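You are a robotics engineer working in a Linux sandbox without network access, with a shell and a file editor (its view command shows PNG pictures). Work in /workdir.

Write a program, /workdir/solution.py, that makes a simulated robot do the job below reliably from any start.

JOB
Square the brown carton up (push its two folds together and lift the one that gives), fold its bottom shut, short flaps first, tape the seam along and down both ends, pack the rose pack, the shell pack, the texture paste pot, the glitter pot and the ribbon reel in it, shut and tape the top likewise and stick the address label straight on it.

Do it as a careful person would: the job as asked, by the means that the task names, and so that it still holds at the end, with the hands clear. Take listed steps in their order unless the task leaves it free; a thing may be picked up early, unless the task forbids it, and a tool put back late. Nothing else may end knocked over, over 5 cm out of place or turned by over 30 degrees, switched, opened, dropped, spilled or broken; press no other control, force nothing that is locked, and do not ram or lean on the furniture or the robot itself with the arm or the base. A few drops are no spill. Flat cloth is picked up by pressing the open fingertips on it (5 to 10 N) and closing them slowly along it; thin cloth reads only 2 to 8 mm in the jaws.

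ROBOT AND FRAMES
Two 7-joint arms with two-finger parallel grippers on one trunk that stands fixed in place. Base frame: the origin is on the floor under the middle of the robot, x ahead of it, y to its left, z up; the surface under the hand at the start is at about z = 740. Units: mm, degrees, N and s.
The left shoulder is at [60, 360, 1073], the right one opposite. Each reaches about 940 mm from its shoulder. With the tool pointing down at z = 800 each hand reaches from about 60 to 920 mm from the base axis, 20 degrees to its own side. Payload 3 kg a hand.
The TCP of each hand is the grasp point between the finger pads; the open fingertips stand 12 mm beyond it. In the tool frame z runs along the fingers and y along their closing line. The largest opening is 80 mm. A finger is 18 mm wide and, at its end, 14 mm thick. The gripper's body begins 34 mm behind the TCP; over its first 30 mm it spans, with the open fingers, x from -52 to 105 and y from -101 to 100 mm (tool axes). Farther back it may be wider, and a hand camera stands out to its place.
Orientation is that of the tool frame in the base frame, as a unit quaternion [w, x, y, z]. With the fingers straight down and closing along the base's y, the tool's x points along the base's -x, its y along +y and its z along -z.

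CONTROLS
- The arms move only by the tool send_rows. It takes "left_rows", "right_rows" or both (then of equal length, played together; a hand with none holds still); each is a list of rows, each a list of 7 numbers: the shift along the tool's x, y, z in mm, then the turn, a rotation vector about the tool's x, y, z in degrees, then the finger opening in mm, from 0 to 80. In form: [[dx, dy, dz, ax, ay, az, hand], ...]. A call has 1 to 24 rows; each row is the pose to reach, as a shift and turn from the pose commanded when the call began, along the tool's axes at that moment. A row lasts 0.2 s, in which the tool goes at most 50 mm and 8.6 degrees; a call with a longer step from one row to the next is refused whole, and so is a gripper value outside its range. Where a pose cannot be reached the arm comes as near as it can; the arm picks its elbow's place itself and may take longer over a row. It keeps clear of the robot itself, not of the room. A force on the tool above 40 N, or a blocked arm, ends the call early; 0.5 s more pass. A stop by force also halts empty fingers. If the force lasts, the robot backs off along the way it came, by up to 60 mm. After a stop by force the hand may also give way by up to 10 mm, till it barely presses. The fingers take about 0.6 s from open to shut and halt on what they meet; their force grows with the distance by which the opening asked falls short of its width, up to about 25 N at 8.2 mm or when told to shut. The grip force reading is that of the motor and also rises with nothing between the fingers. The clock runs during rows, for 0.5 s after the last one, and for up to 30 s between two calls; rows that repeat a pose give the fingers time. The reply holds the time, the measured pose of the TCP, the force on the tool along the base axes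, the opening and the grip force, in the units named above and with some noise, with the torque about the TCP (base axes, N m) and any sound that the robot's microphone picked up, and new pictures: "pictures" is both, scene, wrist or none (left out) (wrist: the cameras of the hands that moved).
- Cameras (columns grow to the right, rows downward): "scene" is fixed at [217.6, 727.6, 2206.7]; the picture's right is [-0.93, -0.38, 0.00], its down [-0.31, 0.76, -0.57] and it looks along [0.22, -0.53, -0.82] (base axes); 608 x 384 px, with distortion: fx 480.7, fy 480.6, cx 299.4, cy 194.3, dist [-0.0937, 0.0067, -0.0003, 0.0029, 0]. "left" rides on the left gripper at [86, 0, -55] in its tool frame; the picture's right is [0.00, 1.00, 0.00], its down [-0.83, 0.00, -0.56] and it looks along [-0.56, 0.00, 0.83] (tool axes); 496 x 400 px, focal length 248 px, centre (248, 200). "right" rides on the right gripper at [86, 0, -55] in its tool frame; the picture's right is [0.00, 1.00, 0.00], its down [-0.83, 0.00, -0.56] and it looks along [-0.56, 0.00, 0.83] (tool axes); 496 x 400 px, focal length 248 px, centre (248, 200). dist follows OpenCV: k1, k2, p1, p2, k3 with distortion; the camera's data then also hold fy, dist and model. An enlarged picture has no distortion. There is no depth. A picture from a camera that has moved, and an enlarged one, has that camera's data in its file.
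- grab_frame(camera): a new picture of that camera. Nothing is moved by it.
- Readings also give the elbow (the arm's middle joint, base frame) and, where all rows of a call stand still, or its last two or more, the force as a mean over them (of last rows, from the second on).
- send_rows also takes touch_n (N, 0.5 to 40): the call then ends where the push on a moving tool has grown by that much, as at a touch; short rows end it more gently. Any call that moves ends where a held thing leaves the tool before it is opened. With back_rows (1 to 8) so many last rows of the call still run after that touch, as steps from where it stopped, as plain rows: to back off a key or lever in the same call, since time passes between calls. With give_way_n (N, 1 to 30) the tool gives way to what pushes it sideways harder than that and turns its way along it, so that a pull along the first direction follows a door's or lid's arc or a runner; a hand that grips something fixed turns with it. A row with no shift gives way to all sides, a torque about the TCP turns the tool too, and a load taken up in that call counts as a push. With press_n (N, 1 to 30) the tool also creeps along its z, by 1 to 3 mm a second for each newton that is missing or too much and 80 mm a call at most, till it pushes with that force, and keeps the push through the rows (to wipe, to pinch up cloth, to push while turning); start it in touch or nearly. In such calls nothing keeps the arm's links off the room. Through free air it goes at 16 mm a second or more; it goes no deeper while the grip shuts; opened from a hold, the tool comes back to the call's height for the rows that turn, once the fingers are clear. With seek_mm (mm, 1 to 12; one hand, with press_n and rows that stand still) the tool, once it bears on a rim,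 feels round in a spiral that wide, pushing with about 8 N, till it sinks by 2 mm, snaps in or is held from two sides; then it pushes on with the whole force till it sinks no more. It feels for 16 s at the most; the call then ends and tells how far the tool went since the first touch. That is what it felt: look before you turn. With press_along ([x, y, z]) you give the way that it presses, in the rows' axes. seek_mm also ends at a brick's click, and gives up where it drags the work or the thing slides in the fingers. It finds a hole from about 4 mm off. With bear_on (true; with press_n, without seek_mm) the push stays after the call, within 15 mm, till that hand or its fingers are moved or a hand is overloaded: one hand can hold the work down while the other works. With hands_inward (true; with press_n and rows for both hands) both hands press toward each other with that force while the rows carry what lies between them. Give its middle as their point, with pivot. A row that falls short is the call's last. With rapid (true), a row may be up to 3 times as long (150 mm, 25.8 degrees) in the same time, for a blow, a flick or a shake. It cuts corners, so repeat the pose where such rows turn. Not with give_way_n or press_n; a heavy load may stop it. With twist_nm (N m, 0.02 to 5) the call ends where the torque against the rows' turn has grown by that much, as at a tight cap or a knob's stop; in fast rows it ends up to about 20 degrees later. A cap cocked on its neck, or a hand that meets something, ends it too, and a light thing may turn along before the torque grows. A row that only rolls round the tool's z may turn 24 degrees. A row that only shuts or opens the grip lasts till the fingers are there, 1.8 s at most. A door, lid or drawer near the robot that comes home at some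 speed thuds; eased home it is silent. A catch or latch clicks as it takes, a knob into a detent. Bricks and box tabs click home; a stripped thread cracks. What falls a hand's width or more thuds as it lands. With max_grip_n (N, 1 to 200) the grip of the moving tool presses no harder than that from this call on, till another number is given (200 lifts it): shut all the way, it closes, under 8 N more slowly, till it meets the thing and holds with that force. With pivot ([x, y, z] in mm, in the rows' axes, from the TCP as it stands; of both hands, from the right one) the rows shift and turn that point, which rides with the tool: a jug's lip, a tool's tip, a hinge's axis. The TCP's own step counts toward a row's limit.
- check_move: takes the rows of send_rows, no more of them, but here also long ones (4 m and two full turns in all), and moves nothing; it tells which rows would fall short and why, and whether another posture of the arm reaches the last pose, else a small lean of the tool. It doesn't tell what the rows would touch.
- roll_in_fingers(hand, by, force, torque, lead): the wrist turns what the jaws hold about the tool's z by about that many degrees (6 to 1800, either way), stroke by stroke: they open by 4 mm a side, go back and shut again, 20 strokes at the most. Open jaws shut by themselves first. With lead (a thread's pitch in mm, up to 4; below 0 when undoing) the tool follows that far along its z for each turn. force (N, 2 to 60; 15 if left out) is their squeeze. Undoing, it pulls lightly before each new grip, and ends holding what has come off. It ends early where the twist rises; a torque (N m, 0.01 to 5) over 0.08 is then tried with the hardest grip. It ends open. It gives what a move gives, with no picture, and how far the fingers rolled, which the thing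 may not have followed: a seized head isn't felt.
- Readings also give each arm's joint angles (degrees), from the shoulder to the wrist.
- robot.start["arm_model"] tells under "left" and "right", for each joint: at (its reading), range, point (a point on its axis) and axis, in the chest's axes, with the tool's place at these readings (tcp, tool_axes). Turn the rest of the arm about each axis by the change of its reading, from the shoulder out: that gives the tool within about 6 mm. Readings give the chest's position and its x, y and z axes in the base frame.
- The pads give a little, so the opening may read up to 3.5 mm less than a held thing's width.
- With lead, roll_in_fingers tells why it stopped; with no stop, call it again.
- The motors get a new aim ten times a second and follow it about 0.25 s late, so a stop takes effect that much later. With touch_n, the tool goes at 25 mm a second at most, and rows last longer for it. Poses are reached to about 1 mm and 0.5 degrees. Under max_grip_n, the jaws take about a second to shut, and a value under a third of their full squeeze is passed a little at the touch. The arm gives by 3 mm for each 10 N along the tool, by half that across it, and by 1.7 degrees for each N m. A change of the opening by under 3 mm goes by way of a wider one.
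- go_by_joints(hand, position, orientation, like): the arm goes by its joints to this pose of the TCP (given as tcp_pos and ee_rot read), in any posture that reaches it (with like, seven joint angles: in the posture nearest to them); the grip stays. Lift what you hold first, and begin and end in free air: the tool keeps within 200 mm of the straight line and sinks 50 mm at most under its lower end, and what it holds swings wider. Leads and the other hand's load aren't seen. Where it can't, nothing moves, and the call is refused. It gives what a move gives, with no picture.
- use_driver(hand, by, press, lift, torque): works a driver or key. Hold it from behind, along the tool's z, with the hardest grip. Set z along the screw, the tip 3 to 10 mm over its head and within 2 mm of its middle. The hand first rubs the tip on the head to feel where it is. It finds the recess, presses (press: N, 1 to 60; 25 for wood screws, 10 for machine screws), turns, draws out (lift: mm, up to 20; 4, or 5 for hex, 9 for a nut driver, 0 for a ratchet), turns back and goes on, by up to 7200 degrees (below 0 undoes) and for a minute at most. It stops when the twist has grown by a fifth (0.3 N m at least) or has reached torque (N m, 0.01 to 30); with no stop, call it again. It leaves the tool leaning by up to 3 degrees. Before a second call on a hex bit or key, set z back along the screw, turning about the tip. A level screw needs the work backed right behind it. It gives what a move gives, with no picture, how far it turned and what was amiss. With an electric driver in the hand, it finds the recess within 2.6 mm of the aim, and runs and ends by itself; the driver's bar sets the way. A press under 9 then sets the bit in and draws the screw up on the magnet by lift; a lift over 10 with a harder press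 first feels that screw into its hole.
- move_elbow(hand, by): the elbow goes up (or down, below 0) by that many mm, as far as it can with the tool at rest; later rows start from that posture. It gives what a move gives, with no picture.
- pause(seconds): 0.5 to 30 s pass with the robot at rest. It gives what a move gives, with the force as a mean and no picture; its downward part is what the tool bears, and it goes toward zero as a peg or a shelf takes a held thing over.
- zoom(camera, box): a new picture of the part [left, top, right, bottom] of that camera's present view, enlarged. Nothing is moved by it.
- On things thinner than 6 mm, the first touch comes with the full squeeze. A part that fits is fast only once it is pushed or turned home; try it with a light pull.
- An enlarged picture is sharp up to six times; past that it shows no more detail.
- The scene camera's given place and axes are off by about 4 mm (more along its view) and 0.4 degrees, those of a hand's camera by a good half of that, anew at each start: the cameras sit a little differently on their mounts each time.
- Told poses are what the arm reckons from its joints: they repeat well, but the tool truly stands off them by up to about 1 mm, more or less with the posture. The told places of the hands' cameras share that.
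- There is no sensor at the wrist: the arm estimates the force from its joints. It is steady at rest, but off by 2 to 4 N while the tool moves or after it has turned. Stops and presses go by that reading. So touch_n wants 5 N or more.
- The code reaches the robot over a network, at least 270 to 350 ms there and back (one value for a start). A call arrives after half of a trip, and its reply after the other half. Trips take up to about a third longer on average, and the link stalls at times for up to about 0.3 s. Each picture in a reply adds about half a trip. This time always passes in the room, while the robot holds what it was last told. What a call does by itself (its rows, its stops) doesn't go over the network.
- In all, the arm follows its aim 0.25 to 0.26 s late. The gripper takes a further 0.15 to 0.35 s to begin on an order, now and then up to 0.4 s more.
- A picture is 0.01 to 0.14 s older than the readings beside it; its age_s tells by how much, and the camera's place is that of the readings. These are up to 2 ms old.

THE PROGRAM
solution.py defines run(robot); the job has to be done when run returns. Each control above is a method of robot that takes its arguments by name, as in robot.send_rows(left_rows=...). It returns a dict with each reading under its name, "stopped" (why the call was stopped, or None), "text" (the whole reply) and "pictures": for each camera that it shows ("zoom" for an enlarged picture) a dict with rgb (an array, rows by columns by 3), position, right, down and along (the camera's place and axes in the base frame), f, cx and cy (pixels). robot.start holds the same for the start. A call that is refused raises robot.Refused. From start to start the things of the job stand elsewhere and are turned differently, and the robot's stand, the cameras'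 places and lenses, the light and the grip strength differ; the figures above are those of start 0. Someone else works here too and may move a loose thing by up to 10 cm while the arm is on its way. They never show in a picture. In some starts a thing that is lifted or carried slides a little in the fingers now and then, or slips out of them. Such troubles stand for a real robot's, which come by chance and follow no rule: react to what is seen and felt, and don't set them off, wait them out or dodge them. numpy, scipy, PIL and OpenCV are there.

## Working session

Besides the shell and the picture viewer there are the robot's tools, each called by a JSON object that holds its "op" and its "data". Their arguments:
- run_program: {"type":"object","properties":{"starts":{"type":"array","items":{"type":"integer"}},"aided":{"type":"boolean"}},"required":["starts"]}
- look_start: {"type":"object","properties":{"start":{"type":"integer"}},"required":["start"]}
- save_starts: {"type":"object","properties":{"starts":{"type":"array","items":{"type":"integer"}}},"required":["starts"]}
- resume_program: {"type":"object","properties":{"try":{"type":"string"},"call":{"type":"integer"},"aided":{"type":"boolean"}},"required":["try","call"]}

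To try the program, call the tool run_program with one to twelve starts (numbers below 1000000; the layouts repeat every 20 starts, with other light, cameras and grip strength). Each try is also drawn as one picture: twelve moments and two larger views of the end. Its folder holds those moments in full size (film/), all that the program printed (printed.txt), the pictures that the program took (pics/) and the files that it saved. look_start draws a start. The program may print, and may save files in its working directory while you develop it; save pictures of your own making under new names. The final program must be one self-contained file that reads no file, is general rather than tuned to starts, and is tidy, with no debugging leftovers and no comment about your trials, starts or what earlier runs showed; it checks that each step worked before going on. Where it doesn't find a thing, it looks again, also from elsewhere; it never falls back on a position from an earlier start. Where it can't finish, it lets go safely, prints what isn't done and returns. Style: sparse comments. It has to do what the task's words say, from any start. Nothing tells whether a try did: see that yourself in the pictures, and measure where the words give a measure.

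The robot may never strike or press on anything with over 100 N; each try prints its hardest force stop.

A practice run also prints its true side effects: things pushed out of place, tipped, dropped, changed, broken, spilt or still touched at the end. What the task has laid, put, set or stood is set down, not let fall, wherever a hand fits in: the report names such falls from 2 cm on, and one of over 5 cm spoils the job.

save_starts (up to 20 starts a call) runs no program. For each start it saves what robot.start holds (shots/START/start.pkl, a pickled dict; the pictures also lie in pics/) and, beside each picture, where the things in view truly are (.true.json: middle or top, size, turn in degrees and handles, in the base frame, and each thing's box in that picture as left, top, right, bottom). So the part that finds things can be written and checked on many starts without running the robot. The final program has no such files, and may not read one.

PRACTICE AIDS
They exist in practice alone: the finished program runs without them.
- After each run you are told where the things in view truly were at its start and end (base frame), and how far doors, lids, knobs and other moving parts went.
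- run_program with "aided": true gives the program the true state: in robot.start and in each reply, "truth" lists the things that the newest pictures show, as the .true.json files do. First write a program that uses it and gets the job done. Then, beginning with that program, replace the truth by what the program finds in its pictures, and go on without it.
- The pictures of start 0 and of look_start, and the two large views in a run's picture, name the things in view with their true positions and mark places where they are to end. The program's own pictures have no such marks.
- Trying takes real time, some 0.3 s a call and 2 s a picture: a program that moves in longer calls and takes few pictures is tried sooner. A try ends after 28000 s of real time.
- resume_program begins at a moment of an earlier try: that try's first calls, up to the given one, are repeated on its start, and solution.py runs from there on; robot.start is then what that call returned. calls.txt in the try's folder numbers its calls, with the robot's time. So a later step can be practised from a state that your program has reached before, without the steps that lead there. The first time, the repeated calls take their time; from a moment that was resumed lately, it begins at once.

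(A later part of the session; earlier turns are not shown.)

View /workdir/w/a.png

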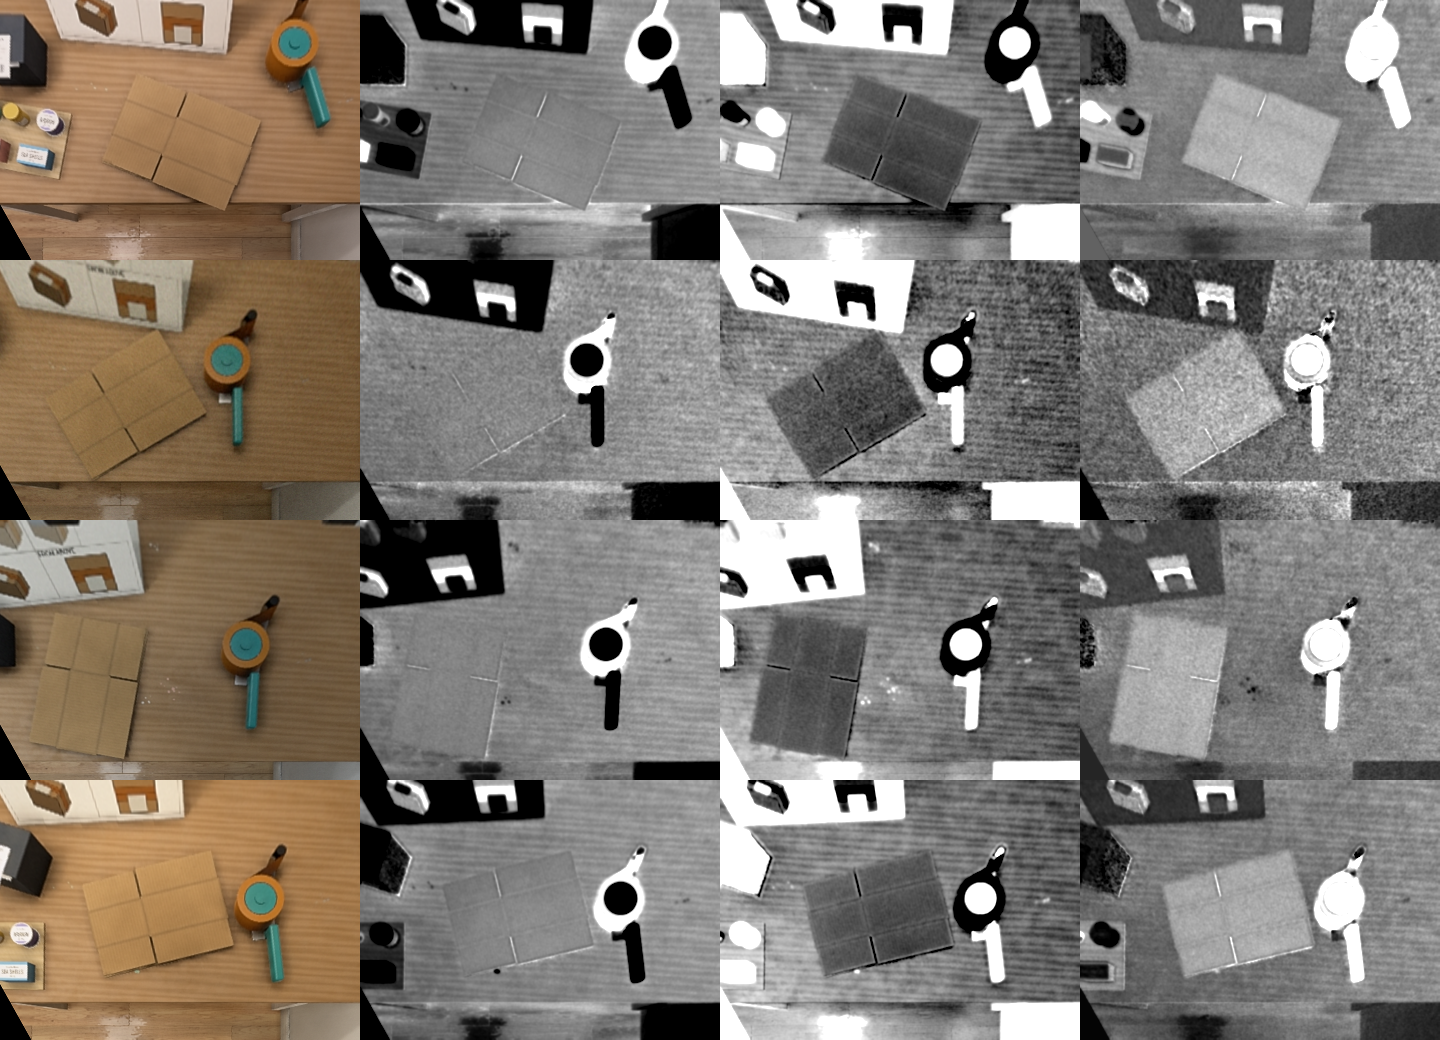

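View /workdir/w/b.png

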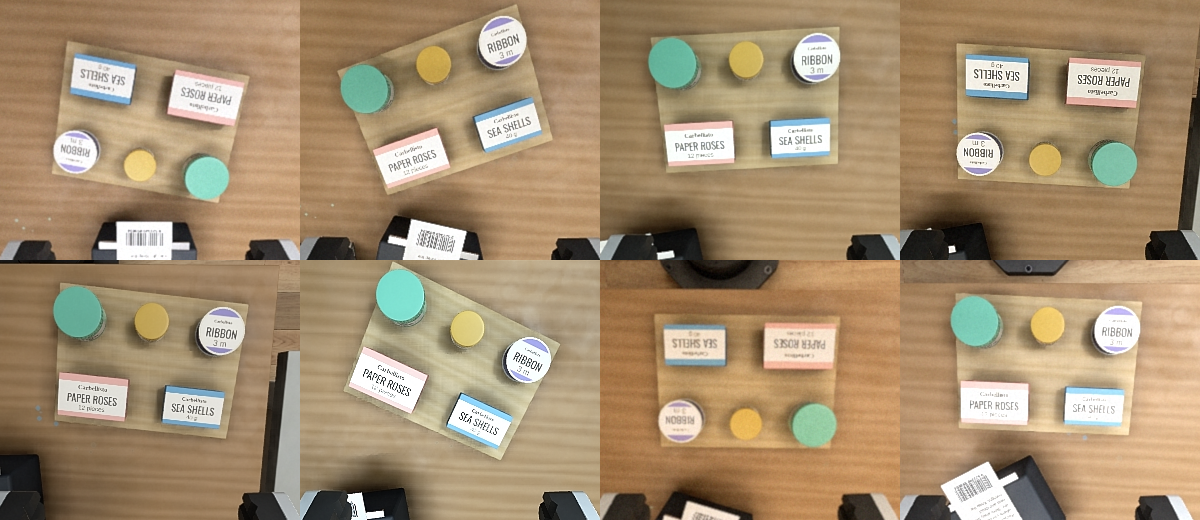

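```bash
cd /workdir; ls; ls src; cat src/core.py src/kin.py src/dbg.py; cat mk.sh v.sh tools.py lay.py off.py
```

```text
__pycache__
last.sh
lay.py
mk.sh
mont.py
off.py
pics
runs
shots
solution.py
src
start0
sv
tools.py
v.sh
w
core.py
dbg.py
kin.py
import numpy as np
import cv2
from scipy.spatial.transform import Rotation as Rot

X, Y, Z = np.eye(3)
HANDS = ('left', 'right')


def vec(*a):
    return np.array(a, float)


def unit(v):
    v = np.asarray(v, float)
    return v / np.linalg.norm(v)


def turn(axis, deg):
    return Rot.from_rotvec(unit(axis) * np.radians(deg)).as_matrix()


def rotvec(R):
    return np.degrees(Rot.from_matrix(R).as_rotvec())


def tool(z, x):
    """Tool axes with the fingers along z and the camera's side toward x."""
    z = unit(z)
    x = unit(np.asarray(x, float) - z * np.dot(x, z))
    return np.column_stack([x, np.cross(z, x), z])


def quat(R):
    q = Rot.from_matrix(R).as_quat()
    return [float(q[3]), float(q[0]), float(q[1]), float(q[2])]


DOWN = tool(-Z, -X)


class Arms:
    def __init__(self, robot):
        self.robot = robot
        self.last = robot.start
        self.aim = {h: self.pose(h) for h in HANDS}
        self.chain = {h: Chain(first_reply(robot), h) for h in HANDS}
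        self.grip = {h: 80.0 if self.width(h) > 78 else self.width(h) for h in HANDS}

    def pose(self, h):
        w, x, y, z = self.last[h + '_ee_rot']
        return np.array(self.last[h + '_tcp_pos'], float), Rot.from_quat([x, y, z, w]).as_matrix()

    def pos(self, h):
        return self.pose(h)[0]

    def force(self, h):
        return np.array(self.last[h + '_force'], float)

    def width(self, h):
        return float(self.last[h + '_grip_width'])

    def joints(self, h):
        return np.array(self.last[h + '_joint angles'], float)

    def play(self, tracks, **opts):
        """tracks: hand -> list of (position, axes, opening), one for each row."""
        n = len(next(iter(tracks.values())))
        for a in range(0, n, 24):
            args = {}
            for h, track in tracks.items():
                p0, R0 = self.aim[h]
                args[h + '_rows'] = [[*map(float, R0.T @ (p - p0)), *map(float, rotvec(R0.T @ R)), float(g)]
                                     for p, R, g in track[a:a + 24]]
            self.last = self.robot.send_rows(**args, **opts)
            for h, track in tracks.items():
                p, R, g = track[a:a + 24][-1]
                self.aim[h], self.grip[h] = (p, R), g
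            why = self.last['stopped']
            if not why and any(np.linalg.norm(self.pos(h) - self.aim[h][0]) > 12 for h in tracks) and not any(k in opts for k in ('press_n', 'give_way_n')):
                why = 'fell short'
            if why or any(k in opts for k in ('press_n', 'give_way_n')):
                for h in tracks:
                    self.aim[h] = self.pose(h)
            note(self.last)
            if why:
                return why
        return None

    def path(self, ways, speed=200.0, spin=40.0, hold=0, **opts):
        """ways: hand -> waypoints (position, axes, opening; None keeps it), passed at the same moments."""
        now = {h: (*self.aim[h], self.grip[h]) for h in ways}
        tracks = {h: [] for h in ways}
        for k in range(len(next(iter(ways.values())))):
            nxt = {}
            for h, way in ways.items():
                w = tuple(way[k]) + (None,) * (3 - len(way[k]))
                nxt[h] = tuple(a if b is None else np.asarray(b, float) for a, b in zip(now[h], w))
            n = 1
            for h in ways:
                n = max(n, int(np.ceil(np.linalg.norm(nxt[h][0] - now[h][0]) / (0.2 * speed) - 1e-6)),
                        int(np.ceil(np.linalg.norm(rotvec(now[h][1].T @ nxt[h][1])) / (0.2 * spin) - 1e-6)))
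            for h in ways:
                (p0, R0, _), (p1, R1, g) = now[h], nxt[h]
                r = Rot.from_matrix(R0.T @ R1).as_rotvec()
                tracks[h] += [(p0 + (p1 - p0) * i / n, R0 @ Rot.from_rotvec(r * i / n).as_matrix(), float(g))
                              for i in range(1, n + 1)]
            now = nxt
        for h in ways:
            tracks[h] += [tracks[h][-1]] * hold
        return self.play(tracks, **opts)

    def move(self, h, p=None, R=None, grip=None, **opts):
        return self.path({h: [(p, R, grip)]}, **opts)

    def jump(self, h, p, R, like=None):
        extra = {} if like is None else {'like': [float(a) for a in like]}
        self.last = self.robot.go_by_joints(hand=h, position=[float(a) for a in p], orientation=quat(R), **extra)
        self.aim[h] = self.pose(h)
        return self.last['stopped']

    def ready(self, h, poses):
        """Go to the first of these poses, in free air, in a posture that serves for all of them."""
        q, best, _ = self.chain[h].follow(poses)
        _, spare, _ = self.chain[h].follow([self.pose(h)] + list(poses), self.joints(h)[None])
        self.aim[h] = self.pose(h)
        if spare >= min(best - 2, 10) and spare > 0:
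            self.move(h, *poses[0][:2], speed=240)
        else:
            print('   jump', h, q.round(), round(best), round(spare))
            self.jump(h, *poses[0][:2], like=q)


class Chain:
    """Kinematics of one arm in the base frame, for many postures at once."""

    def __init__(self, start, hand):
        m = start['arm_model'][hand]
        C, c = np.array(start['chest axes'], float).T, np.array(start['chest position'], float)
        self.at = np.array(m['at'], float)
        self.lo, self.hi = np.array(m['range'], float).T
        self.points = np.array(m['point'], float) @ C.T + c
        self.axes = np.array([unit(C @ np.array(a)) for a in m['axis']])
        self.skews = np.array([np.cross(np.eye(3), a) for a in self.axes])
        self.tcp = C @ np.array(m['tcp'], float) + c
        self.R = Rot.from_matrix(C @ np.array(m['tool_axes'], float).T).as_matrix()
        self.seeds = np.array([[15 - s, 25, s, 115, w, 55, r]
                               for s in (-50, 0, 50) for w in (-80, 0, 80) for r in (-150, -45, 60)], float)

    def forward(self, q):
        a = np.radians(q - self.at)[:, :, None, None]
        turns = np.eye(3) + np.sin(a) * self.skews + (1 - np.cos(a)) * (self.skews @ self.skews)
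        R, t = np.tile(np.eye(3), (len(q), 1, 1)), 0.0
        points, axes = np.zeros((2, len(q), 7, 3))
        for i in range(7):
            points[:, i], axes[:, i] = R @ self.points[i] + t, R @ self.axes[i]
            R = R @ turns[:, i]
            t = points[:, i] - R @ self.points[i]
        return R @ self.tcp + t, R @ self.R, points, axes

    def inverse(self, p, R, q, rounds):
        """The postures reached from q, and how many degrees each has to spare (below 0: not reached)."""
        mid, half = (self.lo + self.hi) / 2, (self.hi - self.lo) / 2
        for k in range(rounds + 1):
            p1, R1, points, axes = self.forward(q)
            err = np.c_[(p - p1) / 300, Rot.from_matrix(R @ R1.transpose(0, 2, 1)).as_rotvec()]
            size = np.linalg.norm(err, axis=1)
            if k == rounds:
                break
            Jt = np.concatenate([np.cross(axes, p1[:, None] - points) / 300, axes], axis=2)
            J = Jt.transpose(0, 2, 1)
            Ji = Jt @ np.linalg.inv(J @ Jt + 2e-3 * np.eye(6))
            dq = Ji @ (err * np.minimum(1, 0.6 / (size[:, None] + 1e-9)))[..., None]
            if k < rounds - 3:
                strain = ((q - mid) / half) ** 5 + q * vec(0, 0, 0.002, 0, 0, 0, 0)
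                dq -= 0.4 * (np.eye(7) - Ji @ J) @ strain[..., None]
            q = np.clip(q + np.degrees(np.clip(dq[..., 0], -0.6, 0.6)), self.lo, self.hi)
        spare = np.minimum(np.minimum(q - self.lo, self.hi - q).min(axis=1), (q[:, 3] - 28) / 2)
        return q, np.where(size < 0.006, spare, -1 - 100 * size)

    def follow(self, poses, seeds=None):
        """The best first posture for passing through poses, and the least it has to spare on the way."""
        first, spare = self.inverse(*poses[0][:2], self.seeds if seeds is None else seeds, 25)
        q = first
        for (p0, R0, *_), (p1, R1, *_) in zip(poses, poses[1:]):
            r = Rot.from_matrix(R0.T @ R1).as_rotvec()
            n = int(max(np.linalg.norm(p1 - p0) / 80, np.linalg.norm(r) / 0.3)) + 1
            for i in range(1, n + 1):
                q, s = self.inverse(p0 + (p1 - p0) * i / n, R0 @ Rot.from_rotvec(r * i / n).as_matrix(), q, 7)
                spare = np.minimum(spare, s)
        k = np.argmax(np.minimum(spare, 25) - 0.05 * np.abs(first[:, 2]))
        return first[k], spare[k], q[k]

from PIL import Image
import pickle
np.set_printoptions(precision=1, suppress=True, linewidth=200)
def show(A, tag='', hands=HANDS, q=False):
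    s = tag + ' t=%.0f' % A.last['time']
    for h in hands:
        s += ' | %s p%s F%s w%.1f' % (h[0], A.pos(h), A.force(h), A.width(h))
        if q: s += ' q%s' % A.joints(h).round().astype(int)
    print(s)
def truth(rep, pat=''):
    t = rep.get('truth')
    if isinstance(t, dict): t = t.get('things', t)
    for x in (t or []):
        if isinstance(x, dict) and pat in x['name']:
            print('   ', {k: v for k, v in x.items() if k not in ('box', 'moves', 'shut_open')})
import sys
_log = open('log.txt', 'w')
def print(*a):
    import re; _log.write(re.sub(r'(?<=\S)  +',' ',' '.join(str(x) for x in a)).replace('[ ','[') + '\n'); _log.flush()
def campose(eye, target, up):
    along=unit(target-eye); right=unit(np.cross(along,up)); down=np.cross(along,right)
    C=np.column_stack([right,down,along]); Ct=np.column_stack([[0,1,0],[-0.827,0,-0.562],[-0.562,0,0.827]])
    R=Rot.from_matrix(C@Ct.T).as_matrix()
    return eye-R@vec(86,0,-55),R
def dproj(pic,P):
    d=np.asarray(P,float)-np.array(pic['position'])
    z=d@np.array(pic['along'])
    return np.array([pic['cx']+pic['f']*(d@np.array(pic['right']))/z, pic['cy']+pic['f']*(d@np.array(pic['down']))/z]),z
def keep(pic,name):
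    Image.fromarray(np.asarray(pic['rgb'])).save(name+'.png'); pickle.dump(pic,open(name+'.pkl','wb'))
def zoomat(A,cam,P,size,name):
    if cam=='scene': pic=A.scene0; W,H=608,384
    else:
        p,R=A.pose(cam); W,H=496,400
        pic=dict(position=p+R@vec(86,0,-55),right=R@Y,down=R@vec(-0.827,0,-0.562),along=R@vec(-0.562,0,0.827),f=248,cx=248,cy=200)
    (u,v),z=dproj(pic,P); hh=min(size/2*pic['f']/z,H/2); hw=hh*W/H
    u=np.clip(u,hw,W-hw); v=np.clip(v,hh,H-hh)
    r=A.robot.zoom(camera=cam,box=[int(u-hw),int(v-hh),int(u+hw),int(v+hh)])
    keep(r['pictures']['zoom'],name); return r
def snap(A,cam,name):
    r=A.robot.grab_frame(camera=cam); keep(r['pictures'][cam],name)
    if cam=='scene': A.scene0=r['pictures'][cam]
    return r
_std=('time','stops so far','left_tcp','left_ee','left_force','left_mean','left_wrist','left_grip','left_joint','left_elbow','right_tcp','right_ee','right_force','right_mean','right_wrist','right_grip','right_joint','right_elbow','chest','left joints allow','right joints allow')
def note(rep):
    for l in rep['text'].split('\n'):
        if l and not l.startswith(_std) and 'by as much as was asked' not in l: print('   note:',l.replace('the force on the tool changed by as much as was asked','touch').replace("; the commanded pose now lies on the row's line, as far along as the tool got",'')[:300])
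def angles(rep):
    t=rep.get('truth') or []
    s=' '.join('%s=%.0f'%(''.join(w[0] if w!='back' else 'k' for w in x['name'].split()[2:]),x['now']) for x in sorted(t,key=lambda x:x['name'][::-1]) if 'now' in x)
    for x in t:
        if x['name'] in('brown carton','brown carton inside'): s+=' | %s %s y%s t%s'%(x['name'][6:],x.get('centre',x.get('top')),x['yaw'],x.get('tilt'))
    print('   ',s)
def T(rep,name):
    for x in rep.get('truth') or []:
        if x['name']==name or x['name']=='brown carton '+name: return x
def wall(rep):
    for n in ('left wall','right wall'):
        if T(rep,n): return T(rep,n)['now']
    if T(rep,'back wall'): return 180-T(rep,'back wall')['now']
def ft(A,h,tag=''):
    print(tag,'p',A.pos(h),'F',A.last.get(h+'_mean force',A.last[h+'_force']),'M',A.last[h+'_wrist_torque'],'w',A.width(h),A.last[h+'_grip_force'])
def gun(rep):
    g=T(rep,'teal tape gun')
    if g: print('    gun',g['centre'],g['handles'],g['yaw'],g['tilt'])
def first_reply(robot):
    return robot.start if 'arm_model' in robot.start else ARM0
def carton_truth(rep):
    """centre, axes (a: left->right, b: front->back, c: to bottom), theta"""
    th=np.radians(wall(rep)); d=vec(np.cos(th),np.sin(th),0); n=vec(np.sin(th),-np.cos(th),0)
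    FL,FR=vec(-100,0,0)-70*d,vec(100,0,0)-70*d; RB,BL=FR+140*d,FL+140*d
    mid={'front':(FL+FR)/2-Y*1.75,'back':(RB+BL)/2+Y*1.75,'right':(FR+RB)/2+n*1.75,'left':(FL+BL)/2-n*1.75}
    piv={'right':FR,'back':RB,'left':BL}; M=[];W=[]
    for k in mid:
        x=T(rep,k+' wall' if k!='front' else 'brown carton')
        if x:
            M.append(mid[k]);W.append(x['centre'])
            if k in piv: M.append(piv[k]);W.append(x['pivot'])
        for e,s in (('bottom',1),('top',-1)):
            x=T(rep,'%s %s flap'%(k,e))
            if x: M.append(mid[k]+Z*s*(50.7 if k in('front','back') else 46.7));W.append(x['pivot'])
    M=np.array(M);W=np.array(W,float)
    R=Rot.align_vectors(W-W.mean(0),M-M.mean(0))[0].as_matrix()
    return W.mean(0)-R@M.mean(0),R,np.degrees(th)
def state(A,name=None,size=350,cams=()):
    r=zoomat(A,'scene',A.focus,size,name) if name else A.robot.grab_frame(camera='scene')
    r=dict(r); r['truth']=list(r['truth'])
    for cam in cams:
        have={x['name'] for x in r['truth']}
        r['truth']+=[x for x in A.robot.grab_frame(camera=cam)['truth'] if x['name'] not in have]
    s=' '.join('%s=%.0f'%(''.join(w[0] if w!='back' else 'k' for w in x['name'].split()[2:-1]),x['now']) for x in sorted(r['truth'],key=lambda x:x['name'][::-1]) if 'flap' in x['name'] and abs(x['now'])>1.5)
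    if wall(r) is None: print('    unseen',s); return None
    c,R,th=carton_truth(r)
    print('    carton',c,'az %.1f'%np.degrees(np.arctan2(R[1,0],R[0,0])),'bottom dir',(R[:,2]*100).round(),'th %.0f'%th,s)
    A.focus=c; A.rep=r
    return c,R,th
def begin(robot,focus,grip=None):
    A=Arms(robot); A.focus=vec(*focus)
    if 'scene' in robot.start.get('pictures',{}): A.scene0=robot.start['pictures']['scene']
    else: A.scene0=robot.grab_frame(camera='scene')['pictures']['scene']
    if grip: A.grip.update(grip)
    return A
ARM0={'arm_model': {'left': {'at': [15.12, -3.96, 6.65, 133.88, 0.49, 50.02, 21.48], 'range': [[-164.0, 164.0], [-99.0, 99.0], [-164.0, 164.0], [6.0, 174.0], [-164.0, 164.0], [-33.0, 179.0], [-209.0, 119.0]], 'point': [[60.0, 360.0, 0.0], [60.0, 360.0, 0.0], [38.9, 365.7, 315.2], [115.4, 335.1, 320.9], [438.5, 207.8, 137.6], [438.5, 207.8, 137.6], [520.6, 175.7, 30.7]], 'axis': [[0.0, 0.0, -1.0], [0.2609, 0.9654, 0.0], [0.0666, -0.018, -0.9976], [0.3706, 0.9287, 0.008], [-0.7139, 0.2794, 0.642], [0.3655, 0.9308, 0.0014], [-0.0012, -0.0011, 1.0]], 'slides': [False, False, False, False, False, False, False], 'tcp': [520.7, 175.8, -69.3], 'tool_axes': [[-1.0, -0.0007, -0.0012], [-0.0007, 1.0, 0.0011], [0.0012, 0.0011, -1.0]]}, 'right': {'at': [-0.96, -22.02, 0.01, 143.01, 0.01, 59.07, -0.92], 'range': [[-164.0, 164.0], [-99.0, 99.0], [-164.0, 164.0], [6.0, 174.0], [-164.0, 164.0], [-33.0, 179.0], [-209.0, 119.0]], 'point': [[60.0, -360.0, 0.0], [60.0, -360.0, 0.0], [-58.5, -358.0, 292.9], [18.0, -359.3, 323.9], [389.6, -365.5, 196.9], [389.6, -365.5, 196.9], [477.5, -366.9, 89.8]], 'axis': [[0.0, 0.0, 1.0], [0.0167, 0.9999, 0.0], [-0.3749, 0.0063, 0.927], [0.0166, 0.9999, 0.0], [0.8572, -0.0143, -0.5148], [0.0167, 0.9999, 0.0001], [-0.0009, 0.0002, -1.0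]], 'slides': [False, False, False, False, False, False, False], 'tcp': [477.4, -366.9, -10.2], 'tool_axes': [[-1.0, 0.0007, 0.0009], [0.0007, 1.0, 0.0002], [-0.0009, 0.0002, -1.0]]}}, 'chest axes': [[1.0, 0.0, 0.0], [0.0, 1.0, 0.0], [0.0, 0.0, 1.0]], 'chest position': [0.0, -0.1, 1073.0]}
def frame(A,**k):
    c,R,th=state(A,**k)
    a=unit(R[:,0]*vec(1,1,0)); return c,a,np.cross(Z,a)
def gunpose(c,a,s,z,g,side=0):
    b=np.cross(Z,a); g=np.radians(g)
    u=-Z*np.cos(g)-a*np.sin(g); v=a*np.cos(g)-Z*np.sin(g)
    return c+a*s+Z*z+b*side-179.5*u+32.5*v,tool(b,-u),0
#!/bin/bash
# usage: mk.sh parts... ; reads the tail from stdin
cd /workdir; ( for p in "$@"; do cat src/$p.py; echo; done; cat ) > solution.py; python3 -m py_compile solution.py
#!/bin/bash
cd /workdir; D=$(./last.sh); cat $D/log.txt; ls $D/[a-z][0-9]*.png >/dev/null 2>&1 && python3 mont.py "$@" $D/[a-z][0-9]*.png
import pickle,numpy as np,cv2,json
from PIL import Image
np.set_printoptions(precision=1,suppress=True,linewidth=200)
def load(f):
    if f.endswith('.png'):
        p=json.load(open(f[:-4]+'.json')); p['rgb']=np.array(Image.open(f).convert('RGB'))
    else: p=pickle.load(open(f,'rb'))
    return p
def ray(pic,u,v):
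    return np.array(pic['along'])+np.array(pic['right'])*(u-pic['cx'])/pic['f']+np.array(pic['down'])*(v-pic['cy'])/pic['f']
def atz(pic,u,v,z):
    d=ray(pic,u,v); o=np.array(pic['position']); return o+d*(z-o[2])/d[2]
def ortho(pic,o,a,b,ra,rb,s):
    A,B=np.meshgrid(np.arange(*ra,1/s),np.arange(*rb,1/s))
    P=np.array(o)+A[...,None]*np.array(a)+B[...,None]*np.array(b)-np.array(pic['position'])
    z=P@np.array(pic['along'])
    u=pic['cx']+pic['f']*(P@np.array(pic['right']))/z; v=pic['cy']+pic['f']*(P@np.array(pic['down']))/z
    return cv2.remap(np.asarray(pic['rgb']),(u-.5).astype('f'),(v-.5).astype('f'),cv2.INTER_CUBIC)
def grid(im,ra,rb,s,step=10):
    im=im.copy()
    for a in range(int(np.ceil(ra[0]/step))*step,int(ra[1]),step):
        for b in range(int(np.ceil(rb[0]/step))*step,int(rb[1]),step):
            cv2.circle(im,(int((a-ra[0])*s),int((b-rb[0])*s)),1,(255,0,255),-1)
        cv2.putText(im,str(a),(int((a-ra[0])*s)-8,10),0,0.33,(0,0,255))
    for b in range(int(np.ceil(rb[0]/step))*step,int(rb[1]),step): cv2.putText(im,str(b),(0,int((b-rb[0])*s)+3),0,0.33,(0,0,255))
    return im
import json,glob,numpy as np
def layout(s):
    d={}
    for f in glob.glob('shots/%d/pics/*.true.json'%s):
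        t=json.load(open(f))
        for x in (t if isinstance(t,list) else t.get('things',t)): d[x['name']]=x
    return d
import pickle,time
exec(open('src/core.py').read()); exec(open('src/kin.py').read())
np.set_printoptions(precision=0,suppress=True,linewidth=200)
S=pickle.load(open('shots/5/start.pkl','rb'))
K={h:Chain(S,h) for h in HANDS}
```

```bash
cd /workdir; ls runs | tr '\n' ' '; for r in 009 010 015 016 019; do echo "=== $r"; f=$(ls runs/${r}_*/solution.py 2>/dev/null || ls runs/${r}_*/*.py); awk '/^ARM0=|^def begin|^def state/{n=NR} {l[NR]=$0} END{for(i=1;i<=NR;i++) if(l[i] ~ /^def (run|tip|square|fold|short|long)/ && !s) s=i; for(i=s;i<=NR;i++) print l[i]}' $f; done
```

```text
002_start1 003_start5 004_start5 005_start5 006_start7 007_start5 008_start5 009_start5 010_start5 011_start5 012_start5 013_start5 014_start5 015_start5 016_start5 017_start5 018_start5 019_start5 020_start5 021_start5 022_start5 023_start5 024_start5 025_start5 026_start0 026_start1 026_start2 026_start3 026_start4 026_start5 026_start6 026_start7 026_start8 026_start9 027_start10 027_start11 027_start12 027_start13 027_start14 027_start15 027_start16 027_start17 027_start18 027_start19 === 009
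def run(robot):
    A=Arms(robot); A.scene0=robot.start['pictures']['scene']
    c=vec(497,-281,740); e1=turn(Z,-84)@X; up=np.cross(Z,e1)
    def RL(t): a=np.radians(t); return tool(-Z*np.cos(a)+e1*np.sin(a),-e1)
    def RR(t): a=np.radians(t); return tool(-Z*np.cos(a)-e1*np.sin(a),e1)
    pl=c-e1*115+Z*14; pr=c+e1*258+Z*14
    A.path({'left':[(pl+Z*40,RL(8),0),(pl+Z*8,RL(8),0)],'right':[(pr+Z*40,RR(10),0),(pr+Z*5,RR(10),0)]})
    A.move('left',pl-Z*6,touch_n=7,speed=12); 
    A.move('left',A.pos('left')+Z*0.3)
    A.move('right',A.pos('right')-e1*40,touch_n=7,speed=15); show(A)
    p0=A.pos('right'); pl=A.pos('left')
    A.move('right',p0-e1*14,speed=15,hold=2); show(A)
    for k,(th,pre) in enumerate(((3,14),(7,12),(12,8),(25,4),(45,4),(70,4),(88,4))):
        t=np.radians(th)
        A.path({'right':[(p0+e1*(140*(np.cos(t)-1)-pre)+Z*(140*np.sin(t)-th/9),RR(10+th/6))],'left':[(pl+Z*th/50,RL(8+max(0,th-12)*0.15))]},speed=30,hold=2); show(A)
        angles(robot.grab_frame(camera='scene'))
    angles(zoomat(A,'scene',c+e1*50+Z*50,350,'a0'))
    A.move('right',A.pos('right')+e1*130,speed=50,hold=2); show(A)
    angles(zoomat(A,'scene',c+e1*50+Z*50,350,'c0'))
    robot.pause(seconds=10)
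    angles(robot.grab_frame(camera='scene'))
=== 010
def run(robot):
    A=Arms(robot); snap(A,'scene','s'); A.grip={'left':0,'right':0}
    c=vec(500,-316,740); e1=turn(Z,-84)@X; up=np.cross(Z,e1)
    def RL(t): a=np.radians(t); return tool(-Z*np.cos(a)+e1*np.sin(a),-e1)
    def V(th,pre,back=0):
        t=np.radians(th); r=e1*np.cos(t)+Z*np.sin(t); b=e1*np.cos(t/2)+Z*np.sin(t/2)
        f=c+e1*100+Z*3.5+r*(140-pre)
        d=(20-3.5/np.cos(t/2))/np.tan(t/2)
        return f+b*(12-d+back),tool(-b,-up),40
    A.move('left',c-e1*117+Z*16.5,RL(26),speed=60)
    A.path({'right':[(A.pos('right')+e1*30+Z*50,),V(56,0,60)]});show(A,q=1)
    A.path({'right':[V(56,0),V(66,1),V(76,3),V(78,6)]},speed=40,hold=2); show(A)
    angles(zoomat(A,'scene',c+Z*50,350,'a0'))
    A.move('left',c-e1*300+Z*120,RL(26),speed=100); show(A)
    angles(robot.grab_frame(camera='scene'))
    for th in (90,110,130,145):
        A.path({'right':[V(th-6,6),V(th,6 if th<125 else 3)]},speed=40,hold=2); show(A,hands=['right'])
        angles(robot.grab_frame(camera='scene'))
    A.path({'right':[V(th,0) for th in (135,125,115)]},speed=40,hold=2); show(A,hands=['right'])
    A.path({'right':[V(th,0) for th in (105,95)]+[V(90,0,60)]},speed=40,hold=2); show(A,hands=['right'])
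    angles(zoomat(A,'scene',c+Z*50,350,'a1'))
    h=vec(480,-120,1100)
    A.path({'right':[(A.pos('right')+Z*100,),(h,DOWN,80)]})
    p,R=campose(h+vec(0,330,60),h+Z*60,Z); A.path({'left':[(p+Y*50,R,80),(p,R)]}); show(A,q=1)
    zoomat(A,'left',h+Z*80,300,'b0'); pickle.dump(A.pose('right'),open('b0p.pkl','wb'))
    A.move('right',h,turn(Z,90)@DOWN)
    zoomat(A,'left',h+Z*80,300,'b1'); pickle.dump(A.pose('right'),open('b1p.pkl','wb'))
=== 015
def tip(A,c,e,half,z0,dz,deg,shift):
    """e: from the left hand to the right one."""
    def P(h,a,gap,z,t=0):
        n=e*(1 if h=='left' else -1); ps=np.radians(30); Q=turn(-e,a)
        R=Q@tool(n*np.cos(ps)-Z*np.sin(ps),Z)
        corner=c+shift*t-n*(half+gap)+Z*(z0+z)
        return corner-R@vec(9,0,12),R,50
    a=deg/2
    for h in HANDS: A.ready(h,[P(h,0,30,120),P(h,-a,20,0),P(h,a,0,dz,1)])
    A.path({h:[P(h,-a,25,30),P(h,-a,15,0)] for h in HANDS},speed=150); show(A,q=1)
    A.path({h:[P(h,-a,-3.5,0)] for h in HANDS},speed=25,hold=2); show(A); state(A,'a0')
    A.path({h:[P(h,-a,-3.5,15)]+[P(h,-a+deg*t,-3.5,15+dz*t+50*np.sin(np.pi*t),t) for t in np.linspace(0,1,7)[1:]] for h in HANDS},speed=100,spin=25,hold=1); show(A); state(A,'a1')
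    A.path({h:[P(h,a,-3.5,dz,1)] for h in HANDS},speed=25,hold=1); show(A)
    A.path({h:[P(h,a,20,dz,1),P(h,0,60,dz+60,1),P(h,0,60,dz+160,1)] for h in HANDS},speed=150)
def run(robot):
    A=begin(robot,(500,-300,820))
    c,R,th=state(A)
    e=unit(R[:,0]*vec(1,1,0))
    tip(A,c,e,103.5,10,121.7-73.5,90,vec(10,0,0))
    c,R,th=state(A,'a2')
    e=unit(R[:,0]*vec(1,1,0)); az=np.degrees(np.arctan2(e[1],e[0]))
    def P(c,az,z):
        Q=turn(Z,az); return vec(c[0],c[1],740+243.4-15+z)+Q@vec(0,-71.7,0),tool(-Z,Q@-X)
    A.move('left',vec(480,100,1100),DOWN)
    A.ready('right',[P(c,az,60),P(c,az,0),P(vec(500,-300),15,0)])
    A.move('right',*P(c,az,0),50,speed=100); A.move('right',grip=0); show(A,q=1)
    A.path({'right':[P(c,az,10)]+[P(c[:2]+(vec(500,-300)-c[:2])*t,az+(15-az)*t,10) for t in (.25,.5,.75,1)]+[P(vec(500,-300),15,0)]},speed=100)
    A.move('right',grip=40,hold=2); A.move('right',*P(vec(500,-300),15,60))
    state(A,'a3')
=== 016
def run(robot):
    A=begin(robot,(507,-298,880),{'left':50,'right':40})
    c,R,th=state(A)
    a=unit(R[:,0]*vec(1,1,0)); b=np.cross(Z,a); t=np.radians(th); d=a*np.cos(t)+b*np.sin(t); n=np.cross(d,Z)
    print(a,b,d,n)
    h='right'; RT=tool(-Z,-d)
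    def arc(s,phi,r,lead=0,dz=0):
        f=np.radians(phi)
        hinge=c+s*a*101.75+Z*46.7-d*35
        return hinge-s*n*(r*np.sin(f)+lead)+Z*(r*np.cos(f)+1.75*np.sin(f)+12+dz),RT,0
    A.move(h,A.pos(h)+Z*30)
    A.ready(h,[arc(1,0,71,0,40),arc(-1,0,71,0,40),arc(1,90,71)]); show(A,q=1)
    for s in (1,-1):
        A.path({h:[arc(s,0,71,0,40),arc(s,0,71,-5,6)]},hold=2)
        A.path({h:[arc(s,0,71,-5,-3.5)]},speed=25,hold=2); ft(A,h,'pre')
        A.path({h:[arc(s,8,71,-5,-3.5),arc(s,16,71,-5,-3.5)]},speed=50,hold=2); ft(A,h,'16'); state(A)
        A.path({h:[arc(s,30,71,-5,-2),arc(s,45,71,-5,-1.5)]},speed=50,hold=2); ft(A,h,'45'); state(A,'a%d'%(1-s))
        A.path({h:[arc(s,p,71,-5,-1) for p in (60,75,90,100)]},speed=80,hold=2); ft(A,h,'100'); state(A)
        A.path({h:[arc(s,p,71,-5,3) for p in (80,60,45)]+[arc(s,45,71,-5,40)]},speed=150); c,R,th=state(A,'a%d'%(2-s))
=== 019
def run(robot):
    A=begin(robot,(507,-298,880),{'left':50,'right':0})
    c,a,b=frame(A)
    def push(phi,gap=0,r=55,tilt=45):
        f=np.radians(phi); t=np.radians(tilt); R=tool(-Z*np.cos(t)+b*np.sin(t),-b)
        along=b*np.sin(f)+Z*np.cos(f); out=-b*np.cos(f)+Z*np.sin(f)
        p=c-b*71.75+Z*50.7+along*r+out*(1.75+gap+9*abs(R[:,0]@out))
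        return p-R[:,2]*12,R,0
    A.move('right',A.pos('right')+Z*60)
    A.move('right',c-b*180+Z*200)
    A.ready('right',[push(0,60),push(0),push(90)]); show(A,q=1)
    P=lambda z:(c+b*36+Z*(46.7+1.75+12+z),tool(-Z,b),80)
    A.ready('left',[P(110),P(0)]); show(A,q=1)
    A.path({'left':[P(50)]}); A.path({'left':[P(-10)]},speed=60,hold=1); ft(A,'left'); c,a,b=frame(A)
    A.path({'right':[push(0,8)]})
    for ph in (10,30,50,70,85):
        A.path({'right':[push(ph-10),push(ph)]},speed=50,hold=2); ft(A,'right',ph); state(A)
    state(A,'a0',500)
    A.path({'right':[push(60),push(40),push(40,100)]}); state(A)
    A.path({'left':[P(110)]}); c,a,b=frame(A,name='a1')
    h='left'
    def arc(s,phi,r=71,lead=-5,dz=0):
        f=np.radians(phi)
        hinge=c+s*b*71.75+Z*50.7
        return hinge-s*b*(r*np.sin(f)+lead)+Z*(r*np.cos(f)+1.75*np.sin(f)+12+dz),tool(-Z,b),0
    s=1
    A.path({h:[arc(s,0,dz=40),arc(s,0,lead=-2,dz=6)]},hold=3)
    A.path({h:[arc(s,0,lead=-2,dz=-5)]},speed=25,hold=2); ft(A,h,'pre')
    for ph,dz in ((8,-5),(16,-5),(26,-4),(36,-3),(50,-2),(70,-2),(90,-2)):
        if A.path({h:[arc(s,ph,lead=-2-ph/20,dz=dz)]},speed=50,hold=2): return
        ft(A,h,ph); state(A)
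    A.path({h:[arc(s,p,71,-5,3) for p in (80,60,45)]+[arc(s,45,71,-5,80)]},speed=150); state(A,'a2')
```

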